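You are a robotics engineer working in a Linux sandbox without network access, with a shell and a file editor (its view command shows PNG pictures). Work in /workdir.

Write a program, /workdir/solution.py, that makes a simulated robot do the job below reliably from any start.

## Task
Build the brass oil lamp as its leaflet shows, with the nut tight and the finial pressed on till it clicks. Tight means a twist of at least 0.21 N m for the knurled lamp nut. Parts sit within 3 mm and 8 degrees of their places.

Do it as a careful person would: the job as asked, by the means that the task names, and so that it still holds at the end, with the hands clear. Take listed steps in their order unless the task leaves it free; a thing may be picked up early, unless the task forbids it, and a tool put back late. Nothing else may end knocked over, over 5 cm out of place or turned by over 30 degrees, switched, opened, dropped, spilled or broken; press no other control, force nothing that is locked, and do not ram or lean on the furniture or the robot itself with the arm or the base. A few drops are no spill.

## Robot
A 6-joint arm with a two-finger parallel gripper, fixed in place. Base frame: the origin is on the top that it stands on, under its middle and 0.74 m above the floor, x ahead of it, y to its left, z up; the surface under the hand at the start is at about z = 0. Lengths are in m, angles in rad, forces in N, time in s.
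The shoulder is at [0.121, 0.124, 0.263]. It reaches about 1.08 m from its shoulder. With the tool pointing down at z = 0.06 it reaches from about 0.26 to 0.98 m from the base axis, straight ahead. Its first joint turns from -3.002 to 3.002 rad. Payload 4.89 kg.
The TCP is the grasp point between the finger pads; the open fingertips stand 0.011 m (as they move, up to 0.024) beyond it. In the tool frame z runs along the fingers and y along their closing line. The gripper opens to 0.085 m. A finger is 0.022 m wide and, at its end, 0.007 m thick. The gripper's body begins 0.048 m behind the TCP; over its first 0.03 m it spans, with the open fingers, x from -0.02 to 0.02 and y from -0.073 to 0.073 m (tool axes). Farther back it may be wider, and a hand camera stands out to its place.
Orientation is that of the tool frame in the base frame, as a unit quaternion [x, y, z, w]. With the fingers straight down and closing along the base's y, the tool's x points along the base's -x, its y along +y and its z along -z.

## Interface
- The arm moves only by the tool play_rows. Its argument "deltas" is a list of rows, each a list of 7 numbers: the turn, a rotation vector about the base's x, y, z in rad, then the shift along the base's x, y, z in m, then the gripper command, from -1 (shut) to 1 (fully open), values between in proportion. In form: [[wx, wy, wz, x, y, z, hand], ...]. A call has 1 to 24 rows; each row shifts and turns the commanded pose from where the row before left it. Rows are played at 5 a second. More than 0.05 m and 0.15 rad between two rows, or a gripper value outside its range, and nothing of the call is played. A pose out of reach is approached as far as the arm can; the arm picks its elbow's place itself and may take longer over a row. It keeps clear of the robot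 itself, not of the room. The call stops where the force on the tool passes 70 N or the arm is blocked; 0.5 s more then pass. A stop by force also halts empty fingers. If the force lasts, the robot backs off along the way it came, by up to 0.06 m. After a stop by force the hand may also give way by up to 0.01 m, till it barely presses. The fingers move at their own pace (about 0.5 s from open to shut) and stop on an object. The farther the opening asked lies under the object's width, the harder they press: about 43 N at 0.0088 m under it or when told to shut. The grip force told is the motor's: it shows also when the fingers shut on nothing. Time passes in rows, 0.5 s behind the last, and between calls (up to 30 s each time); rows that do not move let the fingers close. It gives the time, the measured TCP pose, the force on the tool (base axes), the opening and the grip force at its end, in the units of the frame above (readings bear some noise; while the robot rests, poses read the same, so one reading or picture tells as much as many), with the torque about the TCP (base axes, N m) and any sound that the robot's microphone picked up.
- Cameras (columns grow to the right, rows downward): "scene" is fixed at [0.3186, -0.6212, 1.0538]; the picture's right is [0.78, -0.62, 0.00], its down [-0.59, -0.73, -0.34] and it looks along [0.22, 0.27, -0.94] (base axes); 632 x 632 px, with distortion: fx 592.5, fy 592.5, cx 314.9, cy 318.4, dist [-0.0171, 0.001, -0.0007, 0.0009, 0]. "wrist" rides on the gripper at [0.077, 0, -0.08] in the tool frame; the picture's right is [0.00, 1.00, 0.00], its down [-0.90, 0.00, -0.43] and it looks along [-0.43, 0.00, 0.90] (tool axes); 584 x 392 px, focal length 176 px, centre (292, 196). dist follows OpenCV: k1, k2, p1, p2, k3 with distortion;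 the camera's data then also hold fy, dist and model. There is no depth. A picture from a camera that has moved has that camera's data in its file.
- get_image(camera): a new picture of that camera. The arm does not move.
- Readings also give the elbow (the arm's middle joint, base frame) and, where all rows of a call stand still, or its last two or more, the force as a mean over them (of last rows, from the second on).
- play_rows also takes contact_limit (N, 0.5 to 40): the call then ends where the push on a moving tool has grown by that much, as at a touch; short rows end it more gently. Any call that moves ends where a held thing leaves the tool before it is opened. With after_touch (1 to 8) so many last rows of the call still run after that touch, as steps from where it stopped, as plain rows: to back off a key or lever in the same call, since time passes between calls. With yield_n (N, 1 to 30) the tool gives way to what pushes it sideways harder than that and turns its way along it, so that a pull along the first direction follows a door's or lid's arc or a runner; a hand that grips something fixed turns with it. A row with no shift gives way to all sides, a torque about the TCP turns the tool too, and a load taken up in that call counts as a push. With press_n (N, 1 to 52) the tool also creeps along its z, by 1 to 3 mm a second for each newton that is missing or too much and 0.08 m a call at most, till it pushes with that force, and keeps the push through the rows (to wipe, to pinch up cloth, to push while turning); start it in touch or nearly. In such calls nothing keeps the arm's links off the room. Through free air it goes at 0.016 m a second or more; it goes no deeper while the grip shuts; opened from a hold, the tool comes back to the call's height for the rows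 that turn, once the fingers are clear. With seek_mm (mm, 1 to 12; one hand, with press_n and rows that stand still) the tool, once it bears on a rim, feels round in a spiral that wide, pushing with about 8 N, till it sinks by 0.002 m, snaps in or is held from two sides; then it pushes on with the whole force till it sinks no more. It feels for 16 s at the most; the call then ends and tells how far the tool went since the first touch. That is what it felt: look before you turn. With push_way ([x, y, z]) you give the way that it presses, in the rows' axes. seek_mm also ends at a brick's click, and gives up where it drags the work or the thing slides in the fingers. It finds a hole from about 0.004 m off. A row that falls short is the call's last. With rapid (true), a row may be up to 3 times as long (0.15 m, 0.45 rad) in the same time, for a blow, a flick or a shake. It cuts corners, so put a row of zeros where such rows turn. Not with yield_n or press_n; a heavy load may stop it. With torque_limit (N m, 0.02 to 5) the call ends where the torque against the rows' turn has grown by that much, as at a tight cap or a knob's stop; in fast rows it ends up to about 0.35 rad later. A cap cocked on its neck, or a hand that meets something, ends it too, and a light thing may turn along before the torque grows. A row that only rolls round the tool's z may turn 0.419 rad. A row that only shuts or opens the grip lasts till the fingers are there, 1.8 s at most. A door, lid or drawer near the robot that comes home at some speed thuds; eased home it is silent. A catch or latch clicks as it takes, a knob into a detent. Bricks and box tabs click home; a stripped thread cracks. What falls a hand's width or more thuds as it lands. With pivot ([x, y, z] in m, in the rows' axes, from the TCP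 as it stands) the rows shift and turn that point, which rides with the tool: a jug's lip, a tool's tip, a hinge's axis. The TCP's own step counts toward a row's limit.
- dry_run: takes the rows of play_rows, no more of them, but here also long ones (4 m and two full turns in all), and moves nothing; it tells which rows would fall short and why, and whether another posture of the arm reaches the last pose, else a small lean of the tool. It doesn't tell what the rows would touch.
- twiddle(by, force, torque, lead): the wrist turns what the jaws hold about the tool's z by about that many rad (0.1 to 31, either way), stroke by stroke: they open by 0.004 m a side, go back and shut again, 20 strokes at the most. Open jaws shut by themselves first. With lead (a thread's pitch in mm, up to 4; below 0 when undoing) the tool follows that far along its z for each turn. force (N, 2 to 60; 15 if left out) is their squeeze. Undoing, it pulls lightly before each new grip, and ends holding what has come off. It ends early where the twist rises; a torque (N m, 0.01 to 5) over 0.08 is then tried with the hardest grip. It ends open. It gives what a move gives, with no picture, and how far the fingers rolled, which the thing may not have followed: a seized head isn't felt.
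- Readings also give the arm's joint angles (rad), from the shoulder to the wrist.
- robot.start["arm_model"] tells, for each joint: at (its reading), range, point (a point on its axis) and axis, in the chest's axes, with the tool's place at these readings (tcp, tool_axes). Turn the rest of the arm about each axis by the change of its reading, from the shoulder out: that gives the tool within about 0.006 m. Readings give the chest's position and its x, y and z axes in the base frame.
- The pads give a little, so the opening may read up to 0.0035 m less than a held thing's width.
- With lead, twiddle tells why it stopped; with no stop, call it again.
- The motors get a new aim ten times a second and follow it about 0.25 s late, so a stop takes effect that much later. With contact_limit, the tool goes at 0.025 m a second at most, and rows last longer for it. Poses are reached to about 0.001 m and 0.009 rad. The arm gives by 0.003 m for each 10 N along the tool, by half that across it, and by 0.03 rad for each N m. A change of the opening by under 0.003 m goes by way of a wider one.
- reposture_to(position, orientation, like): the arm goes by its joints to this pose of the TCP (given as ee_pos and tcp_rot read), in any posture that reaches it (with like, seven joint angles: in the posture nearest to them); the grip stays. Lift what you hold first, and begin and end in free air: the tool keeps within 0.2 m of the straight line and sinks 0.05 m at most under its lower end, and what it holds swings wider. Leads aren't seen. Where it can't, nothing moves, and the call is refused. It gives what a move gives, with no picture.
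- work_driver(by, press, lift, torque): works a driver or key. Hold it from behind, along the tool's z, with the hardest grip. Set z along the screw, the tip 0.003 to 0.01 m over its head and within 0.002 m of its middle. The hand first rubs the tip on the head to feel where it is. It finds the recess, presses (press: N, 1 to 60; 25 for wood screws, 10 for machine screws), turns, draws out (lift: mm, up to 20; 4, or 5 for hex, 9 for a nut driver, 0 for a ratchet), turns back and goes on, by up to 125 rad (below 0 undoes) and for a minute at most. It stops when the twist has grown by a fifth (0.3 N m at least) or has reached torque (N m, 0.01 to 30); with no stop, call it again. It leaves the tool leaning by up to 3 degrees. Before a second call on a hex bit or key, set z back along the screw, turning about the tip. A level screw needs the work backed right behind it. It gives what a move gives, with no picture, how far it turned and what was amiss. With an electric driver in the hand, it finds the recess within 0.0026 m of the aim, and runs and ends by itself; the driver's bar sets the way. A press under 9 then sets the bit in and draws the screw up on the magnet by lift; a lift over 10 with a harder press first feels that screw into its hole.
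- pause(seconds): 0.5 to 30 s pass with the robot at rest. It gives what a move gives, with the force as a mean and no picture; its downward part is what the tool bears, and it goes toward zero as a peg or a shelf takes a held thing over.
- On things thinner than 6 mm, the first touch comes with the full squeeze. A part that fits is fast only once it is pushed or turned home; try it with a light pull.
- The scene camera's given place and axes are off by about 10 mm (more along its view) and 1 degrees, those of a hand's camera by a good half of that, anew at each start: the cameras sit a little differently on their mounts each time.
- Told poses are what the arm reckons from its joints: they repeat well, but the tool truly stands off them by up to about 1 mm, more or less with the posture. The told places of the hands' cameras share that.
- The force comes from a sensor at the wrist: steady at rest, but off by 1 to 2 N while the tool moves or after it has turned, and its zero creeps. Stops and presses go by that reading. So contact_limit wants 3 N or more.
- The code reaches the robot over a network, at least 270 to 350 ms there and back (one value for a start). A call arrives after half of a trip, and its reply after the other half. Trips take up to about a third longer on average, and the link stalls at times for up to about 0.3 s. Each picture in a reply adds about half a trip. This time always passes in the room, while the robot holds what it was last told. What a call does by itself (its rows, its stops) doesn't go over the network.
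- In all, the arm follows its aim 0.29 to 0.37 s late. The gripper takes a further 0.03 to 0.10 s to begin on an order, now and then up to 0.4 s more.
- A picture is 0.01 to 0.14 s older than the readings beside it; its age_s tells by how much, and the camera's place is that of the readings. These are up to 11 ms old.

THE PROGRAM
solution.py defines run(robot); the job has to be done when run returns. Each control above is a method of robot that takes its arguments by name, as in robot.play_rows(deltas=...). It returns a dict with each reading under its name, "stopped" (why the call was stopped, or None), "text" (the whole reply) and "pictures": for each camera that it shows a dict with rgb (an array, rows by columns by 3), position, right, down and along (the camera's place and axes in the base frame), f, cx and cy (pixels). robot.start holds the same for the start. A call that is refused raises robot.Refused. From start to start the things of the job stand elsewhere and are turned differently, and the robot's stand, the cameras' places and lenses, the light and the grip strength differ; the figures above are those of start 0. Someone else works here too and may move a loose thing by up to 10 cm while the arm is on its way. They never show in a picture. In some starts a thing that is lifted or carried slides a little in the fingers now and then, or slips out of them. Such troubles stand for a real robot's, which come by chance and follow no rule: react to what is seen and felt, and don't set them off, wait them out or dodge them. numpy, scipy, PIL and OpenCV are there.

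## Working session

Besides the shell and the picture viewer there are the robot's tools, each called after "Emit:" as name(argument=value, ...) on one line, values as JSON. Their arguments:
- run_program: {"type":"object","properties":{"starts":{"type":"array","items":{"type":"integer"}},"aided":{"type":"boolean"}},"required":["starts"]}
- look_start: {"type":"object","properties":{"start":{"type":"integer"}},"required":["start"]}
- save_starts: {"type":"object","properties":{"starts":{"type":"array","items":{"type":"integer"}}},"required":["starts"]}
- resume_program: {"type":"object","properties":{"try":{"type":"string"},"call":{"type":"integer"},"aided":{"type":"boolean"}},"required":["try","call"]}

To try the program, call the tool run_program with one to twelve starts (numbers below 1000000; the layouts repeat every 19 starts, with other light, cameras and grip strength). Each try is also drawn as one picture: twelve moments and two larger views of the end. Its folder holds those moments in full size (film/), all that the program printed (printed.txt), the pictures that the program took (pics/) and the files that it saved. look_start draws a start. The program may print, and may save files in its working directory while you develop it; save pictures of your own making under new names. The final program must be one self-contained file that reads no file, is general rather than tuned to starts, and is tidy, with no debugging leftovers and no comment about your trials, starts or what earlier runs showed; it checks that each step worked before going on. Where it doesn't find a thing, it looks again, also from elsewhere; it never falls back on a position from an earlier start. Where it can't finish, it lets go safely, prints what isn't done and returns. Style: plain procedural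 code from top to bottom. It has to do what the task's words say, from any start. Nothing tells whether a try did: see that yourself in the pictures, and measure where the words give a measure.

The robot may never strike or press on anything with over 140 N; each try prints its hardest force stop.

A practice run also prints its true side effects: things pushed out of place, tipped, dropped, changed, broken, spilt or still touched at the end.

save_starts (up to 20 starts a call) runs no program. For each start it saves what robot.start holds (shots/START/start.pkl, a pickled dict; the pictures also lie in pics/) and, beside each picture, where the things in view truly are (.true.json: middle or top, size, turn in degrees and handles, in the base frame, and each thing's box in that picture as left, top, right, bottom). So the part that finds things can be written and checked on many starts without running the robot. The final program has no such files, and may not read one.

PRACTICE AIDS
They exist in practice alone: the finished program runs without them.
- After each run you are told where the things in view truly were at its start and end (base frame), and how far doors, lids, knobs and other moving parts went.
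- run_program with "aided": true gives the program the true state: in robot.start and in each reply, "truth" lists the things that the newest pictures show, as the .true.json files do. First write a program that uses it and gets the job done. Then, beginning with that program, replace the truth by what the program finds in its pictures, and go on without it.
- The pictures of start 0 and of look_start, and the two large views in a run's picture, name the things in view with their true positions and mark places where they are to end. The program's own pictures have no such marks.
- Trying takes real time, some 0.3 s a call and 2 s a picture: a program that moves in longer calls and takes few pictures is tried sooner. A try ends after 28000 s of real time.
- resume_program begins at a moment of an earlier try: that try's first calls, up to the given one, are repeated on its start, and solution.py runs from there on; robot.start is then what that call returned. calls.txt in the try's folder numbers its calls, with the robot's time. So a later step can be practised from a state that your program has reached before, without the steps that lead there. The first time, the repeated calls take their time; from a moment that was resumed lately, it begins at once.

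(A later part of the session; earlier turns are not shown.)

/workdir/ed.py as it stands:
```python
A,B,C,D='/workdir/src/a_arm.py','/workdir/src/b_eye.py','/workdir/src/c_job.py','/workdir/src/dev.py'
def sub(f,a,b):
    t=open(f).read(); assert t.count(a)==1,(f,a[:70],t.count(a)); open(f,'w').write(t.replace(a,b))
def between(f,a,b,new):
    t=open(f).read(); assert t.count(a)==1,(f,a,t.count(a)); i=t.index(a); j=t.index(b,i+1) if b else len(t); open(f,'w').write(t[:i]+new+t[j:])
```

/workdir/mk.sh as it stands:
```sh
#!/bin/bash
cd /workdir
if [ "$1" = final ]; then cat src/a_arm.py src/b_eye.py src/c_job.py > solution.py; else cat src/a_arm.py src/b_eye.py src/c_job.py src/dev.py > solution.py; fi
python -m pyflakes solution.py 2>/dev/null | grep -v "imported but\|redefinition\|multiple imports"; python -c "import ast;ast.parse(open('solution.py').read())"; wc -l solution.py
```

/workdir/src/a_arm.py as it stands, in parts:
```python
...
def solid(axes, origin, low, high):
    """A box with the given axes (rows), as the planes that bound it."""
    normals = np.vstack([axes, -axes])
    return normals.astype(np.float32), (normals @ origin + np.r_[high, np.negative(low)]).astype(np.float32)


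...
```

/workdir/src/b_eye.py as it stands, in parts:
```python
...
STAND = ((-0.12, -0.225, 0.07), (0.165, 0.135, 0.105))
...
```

```bash
cd /workdir && sed -n 1,360p src/c_job.py
```

```text
# ---------------------------------------------------------------- looking round

CAMERA = np.array([0.077, 0.0, -0.08])
SURVEY = [(-0.25, -0.12, 0.0), (-0.25, 0.12, 1.6), (0.05, 0.0, -1.6), (0.05, -0.2, 1.6), (0.35, -0.17, 0.0),
          (0.3, 0.03, 1.6), (0.42, 0.2, -0.8)]


def facing_robot(point):
    return heading(SHOULDER - point)


def viewing_stances(point, distance, yaws, lean, slant):
    """Stances from which the camera sees the point from this distance, `slant` off the plumb line."""
    leans = np.full(len(yaws), lean)
    camera = point + distance * (np.sin(slant) * bearing(yaws) + np.cos(slant) * UP)
    return np.c_[camera - attitude(yaws, leans) @ CAMERA, yaws, leans]


def look_at(s, point, distance, turn, slant=0.25):
    """Take a view of a point, as near as the room allows to this distance and this turn from the robot's side."""
    yaws, choices = YAWS[::2], []
    for farther in (0, 0.04, 0.1, 0.2):
        for lean in (0, 0.35, 0.7):
            stances = viewing_stances(point, distance + farther, yaws, lean, slant + 0.6 * lean)
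            costs = abs(wrap(yaws - facing_robot(point) - turn)) + 2 * lean + 10 * farther
            costs += 100 * (clearance(s, stances, FULL_OPENING) < 0.02)
            choices.append((costs.min(), stances[costs.argmin()]))
    cost, stance = min(choices, key=lambda choice: choice[0])
    if cost < 100:
        with suppress(NoWay):
            travel(s, stance, FULL_OPENING)
    return take_view(s)


def body(part, spare):
    shape = KINDS[part.kind]
    return part.place + np.vstack([(radius + spare) * COMPASS + (height + spare * (2 * height / shape.height - 1)) * UP
                                   for radius, height in shape.outline])


def screened(s, views):
    """The views with the leaflet, the robot's stand and the lamp blanked out."""
    lamp = [body(part, 0.004) for part in s.parts if not part.loose and s.rod is not None]
    return [hide(view, s.screens + lamp) for view in views]


def find_table(s):
    """Rise clear of the table, feel the way to where the scene camera looks, and look round from there for the mat."""
    scene = s.reply["pictures"]["scene"]
    middle = np.array(scene["position"]) - np.array(scene["along"]) * scene["position"][2] / scene["along"][2]
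    swing = heading(middle - SHOULDER)
    for _ in range(4):
        start = to_polar(present_stance(s))
        way = path_through([start, lifted(start, 0.4), np.r_[0.47, swing, 0.4, start[3:]]])
        with suppress(NoWay):
            if play(s, rows_through(s, way), contact_limit=12):
                break
        with suppress(NoWay):
            shift(s, 0.1 * bearing(heading(middle - tool_pose(s)[0])), contact_limit=12)
    else:
        raise Trouble("the way to the table is blocked")
    views = []
    for turns in ((0,), (0.5, -0.5), (1, -1)):
        for turn in turns:
            travel(s, from_polar(np.array([[0.47, swing + turn, 0.4, swing + turn + np.pi, 0]]))[0], FULL_OPENING)
            views.append(take_view(s))
        if find_mat(s, views):
            furnish(s, views)
            return
    raise Trouble("the mat with the lamp's parts was not found")


def calibrate(s, views, names):
    """Learn where the camera truly sits from the holes of these parts, as seen from many sides."""
    parts = [part for part in identify(s, views, find_blobs(s, views), names) if part.sightings]
    if len(parts) < 3:
        raise Trouble("too few parts were found")
    adjust(s, parts, calibrate=True)
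    s.calibrated = True
    for view in views:
        correct(view, s.mount)


def survey(s):
    """Look over the whole table for the parts that are still needed, and for the lamp if its place isn't known.
    What is not plainly the same as before gets a closer look."""
    if s.rod is None:
        shift(s, max(0.27 - tool_pose(s)[0][2], 0) * UP)
        s.posts = [Post(*s.mat_middle[:2], 0.42, ROD_TOP + 0.01)]
    scatter = s.random.uniform(-1, 1, (len(SURVEY), 3)) * [0.03, 0.025, 0.4]
    views = [look_at(s, s.mat_middle + (x, y) @ s.mat_axes[:2], 0.36, turn) for x, y, turn in SURVEY + scatter]
    if not s.calibrated:
        calibrate(s, screened(s, views), [name for name in s.needed if name in PINS or KINDS[name].tint != "brass"])
        find_mat(s, [hide(view, []) for view in views])
        furnish(s, views)
    others = sort_out(s, views, None if s.untouched else s.parts)
    if s.untouched:
        others = sort_out(s, views + close_calibration(s, views), None)
        s.untouched = False
    for tint, place, radius in sorted(others, key=lambda blob: in_other_kit(s, blob[1]) - blob[2])[:6]:
        if in_other_kit(s, place) < 1 and any(KINDS[name].tint == tint for name in missing(s)):
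            inspect(s, tint, place, radius)


def missing(s):
    return list(Counter(s.needed) - Counter(part.kind for part in s.parts if part.loose))


def sort_out(s, views, known):
    """Keep the parts that stand in these views where they were known to, or else those that are unmistakable.
    Returns the other blobs."""
    blobs = find_blobs(s, screened(s, views))
    parts = identify(s, views, blobs, s.needed + ["foot"] * (s.rod is None))
    if s.rod is None:
        feet = [part.blob for part in parts if not part.loose] or [
            blob for blob in blobs if blob[2] > 0.035 and not in_other_kit(s, blob[1])
            and not any(blob is part.blob for part in parts)]
        if not feet:
            raise Trouble("the lamp's foot was not found")
        move_lamp(s, feet[0][1])
    parts = [part for part in parts if part.loose and (part.score > UNMISTAKABLE if known is None else any(
        old.kind == part.kind and upright(old) and np.linalg.norm(old.place - part.place) < 0.005 for old in known))]
    s.parts = [part for part in s.parts if not part.loose] + parts
    others = [blob for blob in blobs if np.linalg.norm(blob[1] - s.rod) > KINDS["foot"].radius
              and not any(blob is part.blob for part in parts)]
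    s.posts = [Post(*place[:2], radius + 0.004, 0.05) for _, place, radius in others]
    return others


def inspect(s, tint, place, radius):
    """Look at a thing from close by and from all round, and note it down if it is one of the lamp's parts."""
    if any(np.linalg.norm(part.place - place) < post(part).radius for part in s.parts if part.loose):
        return
    views = screened(s, [look_at(s, place + 0.012 * UP, 0.13 + radius, turn, slant)
                         for turn, slant in ((0, 0.1), (-2.3, 0.8), (-0.8, 0.8), (0.8, 0.8), (2.3, 0.8))])
    near = [blob[1] for blob in find_blobs(s, views) if blob[0] == tint and np.linalg.norm(blob[1] - place) < 0.012]
    fits = [match_pose(s, views, name, near[0] if near else place) for name in set(s.needed)
            if KINDS[name].tint == tint and (name in PINS) == (radius > 0.032)]
    part = max(fits, key=lambda part: part.score, default=None)
    if part and part.score > POSE_SEEN:
        s.parts.append(part)
        s.posts = [thing for thing in s.posts if np.linalg.norm(part.place[:2] - thing[:2]) > post(part).radius]


def close_calibration(s, views):
    """Refine the camera's mount by going round the part with a hole that lies most open. Returns the new views."""
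    holed = [part for part in s.parts if part.loose and KINDS[part.kind].hole]
    turns = np.array([-2.2, -1.1, 0, 1.1, 2.2])
    part = max(holed, key=lambda part: np.minimum(clearance(s, viewing_stances(
        part.place, 0.16, facing_robot(part.place) + turns, 0, 0.4), FULL_OPENING), 0.025).sum())
    close = [look_at(s, part.place, 0.16, turn, slant) for turn, slant in zip(turns, (0.4, 0.1, 0.6, 0.1, 0.4))]
    calibrate(s, screened(s, views + close), [part.kind for part in holed])
    return close


def move_lamp(s, place):
    """Note where the lamp stands."""
    s.rod = place * [1, 1, 0]
    if all(part.loose for part in s.parts):
        s.parts.insert(0, SimpleNamespace(kind="foot", place=s.rod, axis=UP, loose=False))
    change = s.rod - s.parts[0].place
    for part in s.parts:
        if not part.loose:
            part.place = part.place + change


def measure_rod(s, swivel=0):
    """Measure the rod's end from three sides, searching the table if it isn't there. Returns the views."""
    for attempt in range(3):
        views = [look_at(s, s.rod + ROD_TOP * UP, 0.135, turn + swivel + 0.5 * attempt, 0.65) for turn in (-2, -0.3, 1.6)]
        place, answers = match_rod(s, views, s.rod, 0.02)
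        if np.median(answers) > ROD_SEEN and answers.min() > 0.7 * ROD_SEEN:
            move_lamp(s, place)
            return views
        s.rod = None
        survey(s)
    raise Trouble("the lamp's rod was not found")


def measure_tier(s, tier):
    """See which pins of a tier bear a cup, and how the tier is turned: it gives way a little to each cup."""
    count = PINS[tier.kind][0]
    expected = sum(not part.loose and part.place[2] > tier.place[2] for part in s.parts)
    for swivel in (0, -0.4, 0.4):
        views = measure_rod(s, swivel)
        cups = find_cups(views, tier)
        angle, clearness = pin_angle([hide(view, [body(cup, 0.004) for cup in cups]) for view in views], tier.kind, tier.place)
        phase, pins = sum(np.exp(1j * count * heading(cup.place - tier.place)) for cup in cups), np.exp(1j * count * angle)
        if clearness > 0.3 and (not cups or abs(np.angle(pins / phase)) < 0.05 * count):
            phase += 3 * pins
        if phase and len(cups) >= expected:
            break
    tier.angle = np.angle(phase) / count
    s.parts = [part for part in s.parts if part.loose or part.place[2] <= tier.place[2]] + cups
    s.needed = ["cup"] * (count - len(cups)) + list(dropwhile(lambda name: name == "cup", s.needed))
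    if len(cups) < expected:
        raise Trouble("a cup does not stand on its pin")
    if not phase:
        raise Trouble(f"the pins of the {tier.kind} were not found")


def bare_pins(s, tier):
    count, radius = PINS[tier.kind]
    pins = tier.place + PLATE * UP + radius * bearing(tier.angle + 2 * np.pi * np.arange(count) / count)
    return [pin for pin in pins if all(np.linalg.norm(part.place - pin) > 0.02 for part in s.parts if not part.loose)]


# ---------------------------------------------------------------- taking and putting down

WORK_AREA = ((-0.2, -0.28, 0), (0.2, 0.04, 0))


def merit(gap, lean):
    return min(gap, 0.005) + 0.1 * min(gap, 0.02) - 0.002 * lean


def plan(s, part, seats, entry, leans):
    """The room, stance for taking, stance for setting and seat of the best way to bring the part to one of the seats."""
    width = KINDS[part.kind].width
    takes = best_holds(s, part, part.place, width + 0.016, [0.03, 0.08], leans)
    ways = [(min(take[0], put[0]), take[1], put[1], seat) for seat in seats
            for take, put in zip(takes, best_holds(s, part, seat, width + 0.008, [0.02, 0.05, entry + 0.035], leans))]
    return max(ways, key=lambda way: merit(way[0], way[1][4]))


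def free_radius(s, places, skip):
    """How far each place on the table is from the nearest loose thing."""
    things = [post(part) for part in s.parts if part.loose and part is not skip] + s.posts
    return np.min([np.linalg.norm(places[..., :2] - thing[:2], axis=-1) - thing.radius for thing in things + [PEDESTAL]], 0)


def open_places(s, part):
    """Up to three places in the middle of the table that are farthest from all other things."""
    places = s.mat_middle + block(*WORK_AREA, 0.02) @ s.mat_axes
    room = np.minimum(free_radius(s, places, part), np.linalg.norm(places - s.rod, axis=1) - 0.11)
    chosen = []
    while not chosen or (len(chosen) < 3 and room.max() > KINDS[part.kind].radius + 0.015):
        chosen.append(places[room.argmax()])
        room[np.linalg.norm(places - chosen[-1], axis=1) < 0.08] = -1
    return chosen


def locate(s, part, hold):
    """Measure a part from two heights with the hand turned as it will hold it. Returns the stance for holding it."""
    shape = KINDS[part.kind]
    steep = viewing_stances(part.place + shape.height * UP, 0.17, hold[3:4], hold[4], max(0.3, hold[4] - 0.12))
    free = clearance(s, steep, shape.width + 0.016)[0] > 0.01
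    travel(s, steep[0] if free else raised(hold, 0.08), shape.width + 0.016)
    views = screened(s, [take_view(s)])
    known = [post(other) for other in s.parts] + s.posts
    for _, place, size in find_blobs(s, views):
        strange = all(np.linalg.norm(place[:2] - thing[:2]) > thing.radius + 0.012 for thing in known)
        if strange and size > 0.009 and np.linalg.norm(place - part.place) < 0.08:
            s.posts.append(Post(*place[:2], size, 0.034))
            raise Trouble(f"something has been moved near the {part.kind}")
    for second in (False, True):
        score, place, part.sightings = examine(s, [hide(view, []) for view in views], part.kind, part.place, 0.003 if second else 0.012)
        if (score < LIKE_ENOUGH or (shape.hole and not part.sightings)
                or match_outline(s, views[-1], part.kind, place, 0.002)[1] < 0.3):
            raise Trouble(f"the {part.kind} is not where it was")
        part.place = place
        if part.sightings:
            adjust(s, [part])
        hold = holding_stances(part.kind, part.place, hold[3:4], hold[4])[0]
        if not second:
            travel(s, raised(hold, 0.045))
            views.append(take_view(s))
    return hold


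def offset_in_view(s, view, name, place):
    """How many pixels off its supposed place a part between the fingers shows; None where that can't be made out."""
    offset, answer = match_mark(view, name, place, 0.008) if has_mark(name) else (None, 0.0)
    if answer > MARK_SEEN:
        return offset
    offset, answer = match_outline(s, view, name, place, 0.008)
    return offset if answer > 0.25 else None


def squeeze(s, part, leeway=0.0055):
    width = KINDS[part.kind].width
    set_fingers(s, width + 0.003)
    set_fingers(s, 0)
    if abs(s.reply["grip_width"] - width + 0.001) > leeway or s.reply["grip_width"] < 0.01:
        raise Trouble(f"the fingers did not close on the {part.kind}")


def reach_down(s, part, hold):
    if not shift(s, hold[:3] - tool_pose(s)[0], contact_limit=6):
        raise Trouble(f"the fingers met something at the {part.kind}")


def lift(s, part, hold, view, way_out=UP):
    """Note where the part is in the hand and how it looks there, and lift it, aslant if something hangs over it."""
    position, axes = tool_pose(s)
    rings = resting_rings(part.kind, part.axis)
    face = np.vstack([rings[0].mean(0) + share * (rings[0] - rings[0].mean(0))
                      for share in np.arange(0, 1, 0.006 / KINDS[part.kind].radius)])
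    s.held, s.taken_at, s.width = part, hold, s.reply["grip_width"]
    s.grip = axes.T @ (part.place - position) * [1, 0, 1]
    s.load = s.grip + np.vstack([rings[:, ::2].reshape(-1, 3), face]) @ axes
    middle = rings.mean((0, 1))
    outline = part.place + middle + (rings.reshape(-1, 3) - middle) * (1 + 0.002 / KINDS[part.kind].radius)
    s.pattern = edges(view) * (1 - hide(view, [outline]).seen[..., None])
    ways = np.vstack([way_out, UP + COMPASS[::4]])
    rooms = np.min([clearance(s, moved(hold, rise * ways), s.width, part, s.load) for rise in (0.02, 0.04, 0.06, 0.08)], 0)
    shift(s, 0.08 * ways[rooms.argmax() if rooms[0] < min(TIGHTEST, rooms.max() - 0.005) else 0])
    feel_grip(s)


def pick(s, part, hold):
    """Take an upright part. The first squeeze may roll it a little: a hand that leans far can't see by how much, so
    it lets go, measures again and takes the part anew."""
    leaning = hold[4] > np.radians(20)
    for last in (False, True):
        hold = locate(s, part, hold)
        reach_down(s, part, hold)
        before = None if leaning else offset_in_view(s, take_view(s), part.kind, part.place)
        squeeze(s, part)
        if last or not leaning:
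            view = take_view(s)
            after = offset_in_view(s, view, part.kind, part.place)
            if before is not None and after is not None and np.linalg.norm(after - before) < 5:
                part.place = displaced(view, part.place, mark_height(part.kind), after - before)
                break
            if last:
                break
        set_fingers(s, KINDS[part.kind].width + 0.016)
        shift(s, 0.06 * UP)
    lift(s, part, hold, view)


def feel_grip(s):
    if s.reply["grip_width"] < s.width - 0.006:
        raise Trouble(f"the {s.held.kind} has slipped out of the fingers")


def check_grip(s):
    """Make sure that the part still is in the hand as it was taken."""
    feel_grip(s)
    if not unmoved(s.pattern, take_view(s)):
        raise Trouble(f"the {s.held.kind} has slid in the fingers")


def stance_for(s, place, like):
    """The stance, turned like the given one, in which the held part is at this place."""
    return np.r_[place - attitude(like[3], like[4]) @ s.grip, like[3:]]


def let_go(s, place, rise):
    set_fingers(s, max(KINDS[s.held.kind].width, s.width) + 0.008)
    s.held.place = place
    s.held = s.load = None
    shift(s, rise * UP)


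def put_down(s, place, goal):
    """Set the held part on the table."""
```

```bash
cd /workdir && sed -n 361,710p src/c_job.py; cat src/dev.py; cat t11.py
```

```text
    travel(s, raised(goal, 0.06))
    shift(s, -0.063 * UP, step=0.005, contact_limit=4)
    let_go(s, place, 0.08)


def forget(s, part):
    """Strike a part off the list of those whose place is known, but keep clear of where it was."""
    s.posts.append(post(part))
    s.parts = [other for other in s.parts if other is not part]


def setting_stances(part, take, place, lean):
    """Stances, one for each yaw, that set a part taken in this stance onto the table at `place` with this lean."""
    rings = resting_rings(part.kind, part.axis)
    in_hand = (part.place + rings.reshape(-1, 3) - take[:3]) @ attitude(take[3], take[4])
    axes = attitude(YAWS, np.full(len(YAWS), lean))
    lowest = min((in_hand @ axes[0, 2]).min(), (hand_points(KINDS[part.kind].width)[0] @ axes[0, 2]).min() - 0.005)
    return np.c_[(place - axes @ in_hand.mean(0))[:, :2], np.full(len(YAWS), -lowest), YAWS, np.full(len(YAWS), lean)]


def room_at(s, stances, ways_out, opening, part):
    """The room in each stance and on the way out from there."""
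    rooms = clearance(s, stances, opening, part)
    for distance in (0.02, 0.04, 0.06):
        free = rooms > TIGHTEST
        rooms[free] = np.minimum(rooms[free], clearance(s, moved(stances, distance * ways_out)[free], opening, part))
    return rooms


def landing(s, part, take, swing):
    """The room, place and stance for setting a part down in the open, swung by this much about the closing line."""
    places = open_places(s, part)
    puts = np.vstack([setting_stances(part, take, place, take[4] - swing) for place in places])
    rooms = np.minimum(room_at(s, puts, UP, opening_for(part), part), 0.02) - 0.0005 * abs(posture(puts)[1] - s.roll)
    return rooms.max(), places[rooms.argmax() // len(YAWS)], puts[rooms.argmax()]


def back_off(s):
    """After a mishap: draw the hand up, and set down in the open what it still holds. Tells whether it held a part."""
    part = s.held if s.reply["grip_width"] > 0.012 else None
    if part is None:
        s.held = s.load = None
        set_fingers(s, min(s.reply["grip_width"] + 0.012, FULL_OPENING))
    position = tool_pose(s)[0]
    at_lamp = s.rod is not None and np.linalg.norm((position - s.rod)[:2]) < 0.1
    height = ROD_TOP + 0.07 + (KINDS[part.kind].radius / 2 if part else 0) if at_lamp else 0.12
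    with suppress(NoWay):
        shift(s, max(height - position[2], 0) * UP, contact_limit=10)
    if part:
        put_down(s, *landing(s, part, s.taken_at, 0)[1:])
    return part is not None


def opening_for(part):
    shape = KINDS[part.kind]
    return 0.01 + (shape.width if upright(part) else np.hypot(shape.width, 0.8 * shape.height))


def pinches(s, part):
    """Ways to take a part however it lies, the best first: the stance, the way out, and the swing about the fingers'
    closing line that brings the part upright, as far as that goes."""
    shape, ways = KINDS[part.kind], []
    tilt, yaws = np.arccos(part.axis[2]), heading(part.axis) + YAWS
    waist = resting_rings(part.kind, part.axis)[0].mean(0) + shape.waist * part.axis
    waist[2] = max(waist[2], 0.007)
    depth = waist[2] - shape.tips if upright(part) else min(waist[2] - 0.003, 0.012)
    askew = 0.5 * np.sin(tilt) * (abs(np.sin(YAWS)) + abs(np.sin(2 * YAWS)))
    for lean in np.arange(*SWING, 0.05):
        takes = pinching_stances(part.place + waist, shape.width, depth, yaws, lean)
        for ways_out in (np.tile(UP, (len(yaws), 1)), -attitude(yaws, takes[:, 4])[..., 2]):
            rooms = room_at(s, takes, ways_out, opening_for(part), part)
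            for k in np.flatnonzero(rooms > TIGHTEST):
                swing = min(tilt, 1.85) * np.sign(np.cos(YAWS[k])) * (askew[k] < 0.01)
                for swing in {0, swing * (SWING[0] <= lean - swing <= SWING[1])}:
                    worth = 500 * min(rooms[k], 0.005) + abs(swing) - 0.3 * abs(2 * lean - swing) - askew[k]
                    ways.append((worth + s.random.uniform(0, 0.1), takes[k], ways_out[k], swing))
    return [way[1:] for way in sorted(ways, key=lambda way: -way[0])]


def set_out(s, part):
    """Take a part that has fallen over or has little room round it, and set it down in the open, upright if that can
    be. Tells whether there was a way."""
    for take, way_out, swing in pinches(s, part)[:100]:
        room, place, put = landing(s, part, take, swing)
        if room > 0.002:
            break
    else:
        return False
    s.chosen = part
    travel(s, moved(take, 0.06 * way_out), opening_for(part))
    try:
        reach_down(s, part, take)
        squeeze(s, part, 0.016)
    except Trouble:
        set_fingers(s, opening_for(part))
        shift(s, 0.06 * way_out)
        raise
    lift(s, part, take, take_view(s), way_out)
    put_down(s, place, put)
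    return True


def way_aside(s, part):
    """The short, free move of the lamp that best takes it out of the arm's way to this part; None if there is none."""
    no_lamp = SimpleNamespace(**{**vars(s), "parts": [other for other in s.parts if other.loose], "rod": None})
    ways, home, best = pinches(no_lamp, part)[:300], s.rod, (-np.inf, None)
    for step in np.vstack([length * COMPASS[::2] for length in (0.02, 0.033, 0.045, 0.07, 0.1)]) if ways else []:
        gap = free_radius(s, home + np.linspace(0.3, 1, 8)[:, None] * step, None).min() - KINDS["foot"].radius
        on_mat = s.mat_axes @ (home + step - s.mat_middle)
        if gap > 0.005 and np.allclose(on_mat, np.clip(on_mat, *WORK_AREA), atol=0.001):
            move_lamp(s, home + step)
            room = room_at(s, np.array([way[0] for way in ways]), np.array([way[1] for way in ways]), opening_for(part), part).max()
            worth = min(room, 0.006) + 0.05 * min(gap, 0.03) - 0.06 * np.linalg.norm(step)
            if room > TIGHTEST and worth > best[0]:
                best = (worth, step)
    move_lamp(s, home)
    return best[1]


def shift_lamp(s, part):
    """Carry the lamp by its rod, just off the table, out of the arm's way to this part. Tells whether that helps."""
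    step = way_aside(s, part)
    if step is None:
        return False
    measure_rod(s)
    height = max(stack_height(s) + 0.002, ROD_TOP - 0.03) + fingertip(2 * ROD_RADIUS)
    holds = np.c_[np.tile(s.rod + height * UP, (len(YAWS), 1)), YAWS, np.zeros(len(YAWS))]
    rooms = np.minimum(room_at(s, holds, UP, 0.03, None), clearance(s, moved(holds, step + 0.06 * UP), 0.03))
    hold = holds[(np.minimum(rooms, 0.008) - 0.0008 * abs(posture(holds)[1])).argmax()]
    travel(s, raised(hold, 0.06), 0.03)
    if shift(s, hold[:3] - tool_pose(s)[0], contact_limit=6):
        set_fingers(s, 2 * ROD_RADIUS + 0.003)
        set_fingers(s, 0)
        if shift(s, 0.008 * UP, step=0.003):
            shift(s, step, step=0.005, contact_limit=5)
        shift(s, (height - tool_pose(s)[0][2]) * UP, step=0.003, contact_limit=12)
        set_fingers(s, 0.03)
        move_lamp(s, tool_pose(s)[0])
    return True


def choose_way(s, name, seats, entry, leans):
    """Plan for the upright part of this kind that stands farthest away. Where it can't be taken as it is, set it out,
    or else move what is in the way: the lamp or a neighbour."""
    loose = [part for part in s.parts if part.loose]
    for part in sorted(loose, key=lambda part: -10 * upright(part) - np.linalg.norm(part.place - SHOULDER)):
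        if part.kind != name:
            continue
        if upright(part):
            room, take, put, seat = plan(s, part, seats, entry, leans)
            if room > 0.001:
                s.chosen = part
                return take, put, seat
        elif name in PINS:
            raise Trouble(f"the {name} lies upside down")
        neighbours = [other for other in loose if 0 < np.linalg.norm(other.place - part.place) < post(other).radius + 0.06]
        if set_out(s, part) or shift_lamp(s, part) or any(set_out(s, other) for other in neighbours):
            raise Trouble(f"the {name} could not be taken as it stood")
    raise Trouble(f"no {name} was found within reach")


# ---------------------------------------------------------------- setting parts on the lamp

THREAD_START, THREAD_PITCH = 0.183, 1.25
TIGHT_TWIST, FULL_TWIST = 0.22, 0.3
FINIAL_SEAT = 0.191


def resting_force(s):
    play(s, [np.zeros(6)] * 3)
    return np.array(s.reply.get("mean force", s.reply["wrist_force"]))


def push_down(s, height, limit, aside=(0, 0)):
    """Go down to this height of the TCP, slowly at the end, unless something resists; tell whether it did."""
    way = np.r_[aside, height - tool_pose(s)[0][2]]
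    slow = min(abs(way[2]), 0.016) / max(abs(way[2]), 1e-6)
    fast_rows, slow_rows = int((1 - slow) * abs(way[2]) / 0.01 + 0.99), int(slow * abs(way[2]) / 0.002) + 1
    rows = [np.r_[0, 0, 0, (1 - slow) * way / max(fast_rows, 1)]] * fast_rows + [np.r_[0, 0, 0, slow * way / slow_rows]] * slow_rows
    resisted = not play(s, rows, contact_limit=limit)
    s.heard += str(s.reply.get("heard") or "")
    feel_grip(s)
    return resisted


def thread(s, goal, entry, depth=0.0055):
    """Get the held part by `depth` onto a rod or pin whose top is `entry` above its goal. Where it bears on that top,
    the side force tells which way to correct. Returns the force with the part hanging free."""
    aim, on = goal.copy(), goal[2] + entry - depth
    push_down(s, goal[2] + entry + 0.014, 6)
    for attempt in range(8):
        settle(s, raised(aim, entry + 0.004))
        free = resting_force(s)
        check_grip(s)
        for limit in (4, 6, 6):
            push_down(s, on - 0.004, limit)
            if tool_pose(s)[0][2] < on or "snap" in s.heard:
                return free
        bearing_force = resting_force(s)
        shift(s, 0.007 * UP)
        side = (bearing_force - resting_force(s))[:2]
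        if np.linalg.norm(side) > 1 and attempt < 4:
            aim[:2] += 0.0012 * unit(side)
        else:
            aim[:2] = goal[:2] + 0.002 * bearing(2.4 * attempt)[:2]
    raise Trouble(f"the {s.held.kind} does not go on")


def lower(s, goal, free, onto_seat=True):
    """Slide a threaded part down to its goal, giving way to side forces, and feel that it sits there."""
    for limit in (4, 5, 6, 8, 10):
        side = (resting_force(s) - free)[:2]
        resisted = push_down(s, goal[2] - 0.004 * onto_seat, limit, np.clip(0.00015 * side, -0.001, 0.001))
        if onto_seat and not resisted:
            raise Trouble(f"the {s.held.kind} finds no seat")
        if tool_pose(s)[0][2] < goal[2] + 0.0025:
            return
    raise Trouble(f"the {s.held.kind} does not go down to its seat")


def bring(s, name, seats, entry, leans=LEANS):
    """Take such a part and hold it above the one of the seats that suits best. Returns that seat and its stance."""
    take, put, seat = choose_way(s, name, seats, entry, leans)
    pick(s, s.chosen, take)
    goal = stance_for(s, seat, put)
    travel(s, raised(goal, entry + 0.03))
    s.heard = ""
    return seat, goal


def leave(s, seat, entry):
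    """Let go of the part on the lamp and draw the hand up."""
    part = s.held
    part.loose, s.chosen = False, None
    s.parts = [other for other in s.parts if other is not part] + [part]
    s.needed.remove(part.kind)
    let_go(s, seat, max(entry + 0.02, 0.05))


def stack(s):
    """Slide the next part down the rod onto the parts below it."""
    seat = s.rod + stack_height(s) * UP
    # Between the small tier's cups there is no room for the fingers: the bead slides the last bit by itself.
    short = 0.014 * (top_part(s).kind == "small tier")
    entry = ROD_TOP - seat[2] - short
    goal = bring(s, s.needed[0], [seat + short * UP], entry)[1]
    lower(s, goal, thread(s, goal, entry), onto_seat=not short)
    leave(s, seat, entry)


def set_cup(s):
    """Set a cup on a bare pin. A cup that bears on the pin's top tilts the tier, so only the full depth counts."""
    entry = PIN_TOP - PLATE
    seat, goal = bring(s, "cup", bare_pins(s, top_part(s)), entry)
    thread(s, goal, entry, entry - 0.001)
    leave(s, seat, entry)


def screw_nut(s):
    """Set the nut on the thread and run it down until the twist says that it is tight."""
    entry = ROD_TOP - THREAD_START
    seat, goal = bring(s, "nut", [s.rod + THREAD_START * UP], entry, LEANS[:1])
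    lower(s, goal, thread(s, goal, entry))
    twist = 0
    for _ in range(6):
        s.reply = s.robot.twiddle(by=12.6, force=15, lead=THREAD_PITCH, torque=FULL_TWIST)
        s.command, why = s.reply["grip_width"], s.reply["stopped"] or ""
        slipping = re.search(r"about ([\d.]+) N m", why)
        twist = FULL_TWIST if "torque asked for" in why else max(twist, float(slipping[1]) if slipping else 0)
        if twist > 0.9 * FULL_TWIST:
            break
    sunk = goal[2] - tool_pose(s)[0][2]
    leave(s, seat - sunk * UP, entry)
    if twist < TIGHT_TWIST or sunk < 0.004:
        raise DeadEnd("the nut is on, but it did not run down and tighten")


def press_finial(s):
    """Press the finial onto the end of the rod until it clicks."""
    entry = ROD_TOP - FINIAL_SEAT
    seat, goal = bring(s, "finial", [s.rod + FINIAL_SEAT * UP], entry)
    thread(s, goal, entry)
    for limit in (8, 14, 22):
        push_down(s, goal[2] - 0.008, limit)
        if "snap" in s.heard:
            leave(s, seat, entry)
            return
    raise Trouble("the finial did not click")


# ---------------------------------------------------------------- the job

ORDER = (["collar", "large baluster", "large tier"] + ["cup"] * 6 + ["red bead", "small baluster", "small tier"]
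         + ["cup"] * 4 + ["green bead", "blue disc", "nut", "finial"])
STEPS = {"cup": set_cup, "nut": screw_nut, "finial": press_finial}


def recover(s, mishap):
    """Clear the hand, and look again at whatever the mishap may have changed."""
    put_back = back_off(s) and upright(s.chosen)
    if not put_back:
        if s.chosen is not None:
            forget(s, s.chosen)
            s.chosen = None
        survey(s)
    if top_part(s).kind in PINS:
        measure_tier(s, top_part(s))
    elif not (put_back and "slid" in mishap):
        measure_rod(s)


def add_part(s):
    """Do the leaflet's next step; after a mishap, look again and start the step anew."""
    count, mishap, s.roll = len(s.needed), None, 0
    for _ in range(15):
        try:
            if mishap or s.rod is None:
                recover(s, mishap)
            while len(s.needed) >= count:
                s.chosen = None
                STEPS.get(s.needed[0], stack)(s)
                if top_part(s).kind in PINS:
                    measure_tier(s, top_part(s))
            return
        except Trouble as trouble:
            mishap, s.roll = str(trouble), s.random.uniform(-2, 2)
            print(f"Looking again: {mishap}.")
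    raise DeadEnd(mishap)


def run(robot):
    s = SimpleNamespace(robot=robot, reply=robot.start, command=FULL_OPENING, random=np.random.default_rng(0), roll=0,
                        mount=np.zeros(6), calibrated=False, untouched=True, needed=list(ORDER), parts=[], posts=[],
                        solids=[], screens=[], rod=None, chosen=None, held=None, load=None)
    try:
        find_table(s)
        while s.needed:
            add_part(s)
        travel(s, raised(present_stance(s), 0.06))
        print("The lamp is built.")
    except (Trouble, DeadEnd, robot.Refused) as trouble:
        print(f"Stopped: {trouble}. Not set on the lamp: {', '.join(s.needed) or 'nothing'}.")
        try:
            back_off(s)
        except (Trouble, robot.Refused) as further:
            print(f"The hand could not be cleared: {further}.")


import json, pickle, os, time, functools, sys, traceback
class Proxy:
    def __init__(s, robot, first=0):
        s._r=robot; s.start=robot.start; s.Refused=robot.Refused; s.n=first; s.f=open('log.jsonl','w'); s.tag=''; s.truth=None
    def __getattr__(s, name):
        def call(**kw):
            r=getattr(s._r,name)(**kw); s.n+=1
            if r.get('truth'): s.truth=r['truth']
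            d={k:v for k,v in r.items() if k not in('pictures','text','chest position','chest axes','elbow')}
            if name not in('play_rows','get_image'): d['text']=r['text']
            fr=sys._getframe(1); tag=[]
            while fr and len(tag)<4:
                if fr.f_code.co_name not in('play','shift','take_view','wrapper','<listcomp>','run','_run','add_part'): tag.append(fr.f_code.co_name)
                if fr.f_code.co_name in('add_part','run'): break
                fr=fr.f_back
            if r.get('heard'): note('HEARD',r['heard'],tag)
            s.f.write(json.dumps(dict(n=s.n,call=name,tag=s.tag+':'+'<'.join(tag),kw={k:(np.sum(v,0).round(4).tolist()+[len(v)] if k=='deltas' else v) for k,v in kw.items()},r=d),default=str)+'\n'); s.f.flush()
            return r
        return call
PX=None
def note(*a):
    with open('notes.txt','a') as f: print(PX.n,*[np.round(x,2).tolist() if isinstance(x,(np.ndarray,float,np.floating)) else x for x in a],file=f)
def save(s):
    st={k:v for k,v in vars(s).items() if k not in('robot','reply')}
    for p in st['parts']+[q for q in [st.get('chosen')] if q]: p.sightings=[]
    st['posts']=[tuple(p) for p in st['posts']]
    pickle.dump(st,open(f'state{s.robot.n}.pkl','wb'))
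def after(name,fn):
    g=globals(); f=g[name]
    @functools.wraps(f)
    def wrapper(*a,**k):
        r=f(*a,**k)
        try: fn(r,*a,**k)
        except Exception as e: note('devfail',name,repr(e))
        return r
    g[name]=wrapper
after('calibrate',lambda r,s,*a:note('mount',s.mount*1000))
after('survey',lambda r,s:note('survey',[(p.kind[:7],round(float(p.score),2)) for p in s.parts if p.loose and p.score<.7],'found',sum(p.loose for p in s.parts),'of',len(s.needed),'missing',missing(s)))
after('match_pose',lambda p,*a:p.score>.55 and note('  pose',p.kind,p.place[:2]*1000,np.degrees([p.tilt,p.turn]),p.score))
after('inspect',lambda r,s,t,p,rad:note('inspected',t,p[:2]*1000,rad*1000))
after('way_aside',lambda r,s,p:note('way aside',r if r is None else r*1000))
after('set_out',lambda r,s,p:r and note('set out',p.kind,p.place[:2]*1000,np.degrees(s.taken_at[3:]),np.degrees(present_stance(s)[3:])))
after('match_rod',lambda r,s,v,p,reach:note('  rod',(r[0]-p)[:2]*1000,r[1]))
after('measure_rod',lambda r,s,*a:note('rod at',s.rod[:2]*1000))
after('pin_angle',lambda r,*a:note('pins',np.degrees(r[0]),r[1]))
after('measure_tier',lambda r,s,t:note('tier angle',np.degrees(t.angle),'truth',[(x['yaw']+180/PINS[t.kind][0])%(360/PINS[t.kind][0]) for x in PX.truth or [] if t.kind.split()[0]+' lamp' in x['name']],'needed',len(s.needed)))
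after('plan',lambda r,s,part,*a:note('plan',part.kind,part.place[:2]*1000,'room',r[0]*1000,'lean',np.degrees(r[1][4]),'yaws',np.degrees([r[1][3],r[2][3]])))
after('locate',lambda r,s,part,h:note('  located',part.place[:2]*1000,'by',(r-h)[:2]*1000,len(part.sightings)))
after('offset_in_view',lambda r,*a:note('  offset',r))
after('unmoved',lambda r,*a:r or note('  MOVED in hand'))
after('lift',lambda r,s,*a:note('  picked w',s.width*1000,'grip',s.grip*1000))
after('push_down',lambda r,s,h,l,*a:note('  push',l,r,'left',(tool_pose(s)[0][2]-h)*1000,'F',s.reply['wrist_force']))
_add=add_part
def add_part(s):
    name=s.robot.tag=s.needed[0]; save(s); note('==',name,'t',s.reply['time'],'cpu',round(time.process_time())); _add(s)
_print=print
def print(*a,**k):
    if 'file' not in k: note('PRINT',*a)
    _print(*a,**k)
_run=run
def run(robot):
    global PX
    def when(c): return [d['r']['time'] for d in map(json.loads,open(f"/workdir/runs/{c['try']}/log.jsonl")) if d['n']<=c['call'] and 'time' in d['r']][-1]
    cfg=min(json.load(open('/workdir/resume.json')),key=lambda c:abs(when(c)-robot.start['time'])) if robot.start['time']>1 else None
    PX=Proxy(robot,cfg['call'] if cfg else 0)
    if not cfg: return _run(PX)
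    s=SimpleNamespace(**pickle.load(open(f"/workdir/runs/{cfg['try']}/state{cfg.get('state',cfg['call'])}.pkl",'rb'))); s.robot=PX; s.reply=robot.start
    s.posts=[Post(*p) for p in s.posts]; s.command=s.reply['grip_width']
    if cfg.get('leaflet'): s.solids[1][1][[1,4]]-=.008
    play(s,[np.zeros(6)])
    try:
        if top_part(s).kind in PINS and not hasattr(top_part(s),'angle'): measure_tier(s,top_part(s))
        if cfg.get('mishap'): recover(s,cfg['mishap'])
        for _ in range(cfg.get('steps',99)):
            if s.needed: add_part(s)
    except (Trouble,DeadEnd) as t: print('Stopped',t)
exec(open('/workdir/t8.py').read().split("if __name__")[0])
exec(open('/workdir/lay.py').read().split("if __name__")[0].split('\n',1)[1])
def fix(s):
    s.solids[0]=solid(np.eye(3), np.zeros(3), np.subtract(STAND[0], 0.012), np.add(STAND[1], 0.012)); return s
for run,n,xy in (('027_start35',132,(1.044,-.375)),('027_start33',568,(1.036,-.2336)),('027_start33',838,(1.036,-.2336))):
    s=fix(state(run,n)); part=min([p for p in s.parts if p.kind=='cup'],key=lambda p:np.linalg.norm(p.place[:2]-xy)); print(run,n,part.place*1000)
    t=time.time(); W=pinches(s,part); print(len(W),time.time()-t)
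    for w in W[:3]: print('  ',np.degrees(w[0][3:]),w[1],room_at(s,w[0][None],w[1][None],opening_for(part),part)*1000,breakdown(s,w[0],opening_for(part),part))
    t=time.time(); step=way_aside(s,part); print('aside',step is not None and step*1000,time.time()-t)
    if step is not None:
        move_lamp(s,s.rod+step); W=pinches(s,part)
        for w in W[:3]: print('  ',np.degrees(w[0][3:]),w[1],room_at(s,w[0][None],w[1][None],opening_for(part),part)*1000,breakdown(s,w[0],opening_for(part),part))
for k,s in sorted(layouts().items()):
    fix(s); p=[p for p in s.parts if p.kind=='large tier']
    if p: P=np.array(open_places(s,p[0])); print(k,free_radius(s,P,p[0])*1000,end='; ')
```

```bash
cd /workdir && python - <<'E'
from ed import *
sub(D,"    if cfg.get('leaflet'): s.solids[1][1][[1,4]]-=.008\n","    s.solids[0]=solid(np.eye(3), np.zeros(3), np.subtract(STAND[0], 0.012), np.add(STAND[1], 0.012))\n")
E
ls runs/027_start35 runs/027_start33 runs/027_start28 | grep state | tr '\n' ' '; echo; tail -20 runs/027_start35/notes.txt | cut -c1-200; echo; grep -n "==\|PRINT" runs/027_start33/notes.txt | cut -c1-150 | tail -30; echo; grep -n "==\|PRINT" runs/027_start28/notes.txt | cut -c1-150 | tail
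cat > resume.json <<'E'
[{"try":"027_start35","call":132,"steps":3}]
E
./mk.sh
```

```text
state113.pkl state3.pkl state84.pkl state114.pkl state151.pkl state188.pkl state225.pkl state3.pkl state568.pkl state597.pkl state624.pkl state650.pkl state675.pkl state706.pkl state736.pkl state765.pkl state789.pkl state813.pkl state838.pkl state132.pkl state3.pkl state68.pkl state98.pkl 
470 survey [('finial', 0.53)] found 17 of 17 missing []
477   rod [0.3, -0.1] [0.49000000953674316, 0.800000011920929, 0.6399999856948853]
477 rod at [722.62, -345.48]
477 pins 0.08 0.9100000262260437
477 tier angle 0.08 truth [0.0] needed 17
477 plan cup [1044.96, -376.59] room -32.72 lean 50.0 yaws [187.5, 67.5]
477 PRINT Looking again: there is no room to take the cup.
504   pose nut [1056.46, -380.59] [66.84, 30.0] 0.56
504   pose finial [1053.96, -380.09] [125.16, 195.0] 0.59
504   pose cup [1044.96, -376.09] [0.0, 0.0] 1.32
504   pose small baluster [1057.96, -378.09] [49.84, 180.0] 0.75
504 inspected brass [1051.51, -379.97] 19.559999465942383
504 survey [('finial', 0.43)] found 17 of 17 missing []
511   rod [-0.1, 0.1] [0.5099999904632568, 0.7900000214576721, 0.6499999761581421]
511 rod at [722.52, -345.38]
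511 pins 0.14 0.8999999761581421
511 tier angle 0.14 truth [0.0] needed 17
511 plan cup [1044.96, -376.09] room -31.78 lean 46.0 yaws [187.5, 67.5]
511 PRINT Looking again: there is no room to take the cup.
511 PRINT Stopped: there is no room to take the cup. Not set on the lamp: cup, cup, cup, cup, cup, cup, red bead, small baluster, small tier, cup, cup, cup, cup, green bead, blue disc, nut, finial.

106:336 PRINT Looking again: there is no room to take the cup.
118:371 PRINT Looking again: there is no room to take the cup.
130:406 PRINT Looking again: there is no room to take the cup.
142:440 PRINT Looking again: there is no room to take the cup.
154:474 PRINT Looking again: there is no room to take the cup.
166:509 PRINT Looking again: there is no room to take the cup.
188:568 == cup t 1438.8 cpu 245
200:597 == cup t 1500.1 cpu 250
212:624 == cup t 1556.8 cpu 253
224:650 == cup t 1611.1 cpu 256
236:675 == red bead t 1662.5 cpu 259
246:706 == small baluster t 1723.6 cpu 261
256:736 == small tier t 1781.8 cpu 263
269:765 == cup t 1841.0 cpu 266
281:789 == cup t 1891.6 cpu 271
293:813 == cup t 1941.8 cpu 275
306:838 == cup t 1990.9 cpu 278
307:838 PRINT Looking again: there is no room to take the cup.
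318:873 PRINT Looking again: there is no room to take the cup.
329:907 PRINT Looking again: there is no room to take the cup.
340:941 PRINT Looking again: there is no room to take the cup.
351:976 PRINT Looking again: there is no room to take the cup.
362:1011 PRINT Looking again: there is no room to take the cup.
373:1046 PRINT Looking again: there is no room to take the cup.
384:1080 PRINT Looking again: there is no room to take the cup.
395:1114 PRINT Looking again: there is no room to take the cup.
406:1148 PRINT Looking again: there is no room to take the cup.
417:1183 PRINT Looking again: there is no room to take the cup.
428:1217 PRINT Looking again: there is no room to take the cup.
429:1217 PRINT Stopped: there is no room to take the cup. Not set on the lamp: cup, green bead, blue disc, nut, finial.

42:141 PRINT Looking again: no clear way for the arm.
43:142 PRINT Looking again: no clear way for the arm.
44:143 PRINT Looking again: no clear way for the arm.
45:144 PRINT Looking again: no clear way for the arm.
46:145 PRINT Looking again: no clear way for the arm.
47:146 PRINT Looking again: no clear way for the arm.
48:147 PRINT Looking again: no clear way for the arm.
49:148 PRINT Looking again: no clear way for the arm.
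50:148 PRINT Stopped: no clear way for the arm. Not set on the lamp: large tier, cup, cup, cup, cup, cup, cup, red bead, small baluster, small tier, c
51:149 PRINT The hand could not be cleared: no clear way for the arm.
1603 solution.py
```

Emit:
resume_program(try="027_start35", call=132, aided=true)

```text
start 35: the program ran to its end; ended at 1237 s after 350 calls; force stops 0; side effects: none; picture: runs/028_start35/film.png
truly, at the start (base frame, m): lamp foot middle [0.721, -0.344, 0.1], turned 151.0 degrees; wide brass collar middle [0.84, -0.261, 0.007], turned 101.0 degrees; large baluster middle [0.866, -0.407, 0.016], turned 65.0 degrees; large lamp tier middle [0.375, -0.135, 0.008], turned -49.0 degrees; oil cup middle [1.044, -0.375, 0.014], turned -97.0 degrees; oil cup middle [0.856, -0.51, 0.014], turned -97.0 degrees; oil cup middle [0.916, -0.319, 0.014], turned 59.0 degrees; oil cup middle [0.969, -0.462, 0.014], turned -132.0 degrees; oil cup middle [0.651, -0.456, 0.014], turned 133.0 degrees; oil cup middle [0.58, -0.534, 0.014], turned 146.0 degrees; red enamel bead middle [0.54, -0.206, 0.009], turned -22.0 degrees; small baluster middle [0.798, -0.475, 0.012], turned -176.0 degrees; small lamp tier middle [0.517, 0.019, 0.008], turned 157.0 degrees; oil cup middle [0.54, -0.424, 0.014], turned -55.0 degrees; oil cup middle [0.582, -0.613, 0.014], turned -35.0 degrees; oil cup middle [0.797, -0.577, 0.014], turned -52.0 degrees
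truly, at the end (base frame, m): lamp foot middle [0.728, -0.333, 0.1], turned 158.0 degrees; large lamp tier middle [0.727, -0.334, 0.08], turned 37.0 degrees; oil cup middle [1.044, -0.375, 0.014], turned -97.0 degrees; oil cup middle [0.751, -0.279, 0.09], turned -126.0 degrees; oil cup middle [0.916, -0.319, 0.014], turned 59.0 degrees; oil cup middle [0.787, -0.327, 0.09], turned 104.0 degrees; oil cup middle [0.651, -0.456, 0.014], turned 133.0 degrees; oil cup middle [0.58, -0.534, 0.014], turned 146.0 degrees; red enamel bead middle [0.54, -0.206, 0.009], turned -22.0 degrees; small baluster middle [0.798, -0.475, 0.012], turned -176.0 degrees; small lamp tier middle [0.517, 0.019, 0.008], turned 157.0 degrees; oil cup middle [0.54, -0.424, 0.014], turned -55.0 degrees; oil cup middle [0.582, -0.613, 0.014], turned -35.0 degrees; oil cup middle [0.692, -0.286, 0.09], turned -44.0 degrees; oil cup middle [0.739, -0.164, 0.014], turned 101.0 degrees; green enamel bead middle [0.469, -0.266, 0.009], turned -55.0 degrees
Looking again: the cup could not be taken as it stood.
Looking again: the cup could not be taken as it stood.
Looking again: the cup could not be taken as it stood.
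Looking again: the cup could not be taken as it stood.
Looking again: the cup could not be taken as it stood.
Looking again: the cup could not be taken as it stood.
```

```bash
cd /workdir && cut -c1-170 runs/028_start35/notes.txt | grep -v "  push\|  offset\|  rod\|  pose"
```

```text
133 == cup t 331.1 cpu 1
133 plan cup [1045.3, -376.6] room -32.41 lean 50.0 yaws [187.5, 82.5]
133 way aside [-18.12, 67.61, 0.0]
140 rod at [722.32, -345.58]
148 PRINT Looking again: the cup could not be taken as it stood.
175 inspected brass [638.12, -229.09] 9.970000267028809
175 survey [] found 17 of 17 missing []
182 rod at [723.69, -344.08]
182 pins 1.98 0.9399999976158142
182 tier angle 1.98 truth [2.0] needed 17
182 plan cup [1045.02, -376.61] room -31.81 lean 50.0 yaws [187.5, 90.0]
182 way aside [0.0, 70.0, 0.0]
189 rod at [723.49, -343.89]
197 PRINT Looking again: the cup could not be taken as it stood.
214 survey [('finial', 0.46)] found 17 of 17 missing []
220 rod at [726.19, -341.89]
220 pins 5.04 0.949999988079071
220 tier angle 5.04 truth [5.0] needed 17
220 plan cup [1045.06, -376.69] room -30.49 lean 50.0 yaws [187.5, 90.0]
220 way aside [0.0, 70.0, 0.0]
227 rod at [726.19, -341.89]
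235 PRINT Looking again: the cup could not be taken as it stood.
252 survey [('finial', 0.51)] found 17 of 17 missing []
258 rod at [728.59, -339.09]
258 pins 7.2 0.9599999785423279
258 tier angle 7.2 truth [8.0] needed 17
258 plan cup [1045.68, -376.38] room -28.54 lean 50.0 yaws [187.5, 82.5]
258 way aside [0.0, 70.0, 0.0]
265 rod at [728.59, -339.19]
273 PRINT Looking again: the cup could not be taken as it stood.
290 survey [('cup', 0.7), ('finial', 0.51)] found 17 of 17 missing []
296 rod at [728.2, -339.09]
296 pins 6.97 0.9599999785423279
296 tier angle 6.97 truth [7.0] needed 17
296 plan cup [1045.25, -376.66] room -28.32 lean 50.0 yaws [187.5, 90.0]
296 way aside [0.0, 70.0, 0.0]
303 rod at [728.2, -339.19]
311 PRINT Looking again: the cup could not be taken as it stood.
328 survey [('finial', 0.44)] found 17 of 17 missing []
334 rod at [728.6, -335.0]
334 pins 6.53 0.9700000286102295
334 tier angle 6.53 truth [7.0] needed 17
334 plan cup [1045.22, -376.43] room -27.7 lean 50.0 yaws [187.5, 67.5]
334 way aside [-31.82, 31.82, 0.0]
341 rod at [728.5, -335.1]
349 PRINT Looking again: the cup could not be taken as it stood.
379 inspected brass [790.52, -351.92] 10.579999923706055
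391 inspected brass [636.67, -230.47] 9.59000015258789
391 survey [] found 17 of 17 missing []
398 rod at [728.24, -334.65]
398 pins 6.49 0.9100000262260437
398 tier angle 6.49 truth [7.0] needed 17
398 plan cup [1045.39, -376.6] room -27.7 lean 50.0 yaws [187.5, 67.5]
398 way aside None
398 plan cup [970.17, -463.29] room 8.83 lean 36.0 yaws [187.5, 67.5]
402   located [970.35, -462.89] by [0.18, 0.41] 2
411   located [970.42, -463.76] by [0.07, -0.87] 2
416   picked w 34.4 grip [19.23, -0.0, 38.7]
431 rod at [728.15, -334.75]
431 pins 6.21 0.9800000190734863
431 tier angle 6.35 truth [7.0] needed 16
431 == cup t 1122.2 cpu 107
431 plan cup [1045.39, -376.6] room -35.32 lean 42.0 yaws [180.0, 142.5]
431 way aside None
431 plan cup [856.88, -511.9] room 9.0 lean 12.0 yaws [157.5, 127.5]
435   located [856.99, -512.21] by [0.1, -0.31] 2
441   picked w 34.4 grip [4.83, -0.0, 42.72]
457 rod at [728.05, -334.65]
457 pins 6.4 0.9900000095367432
457 tier angle 6.46 truth [7.0] needed 15
457 == cup t 1180.1 cpu 112
457 plan cup [1045.39, -376.6] room -35.18 lean 42.0 yaws [180.0, 142.5]
457 way aside None
457 plan cup [798.06, -578.76] room 9.02 lean 6.0 yaws [135.0, 142.5]
462   located [797.88, -578.6] by [-0.18, 0.16] 2
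468   picked w 35.2 grip [2.39, -0.0, 42.38]
482 rod at [728.35, -334.65]
482 pins 5.79 0.9900000095367432
482 tier angle 6.16 truth [7.0] needed 14
```

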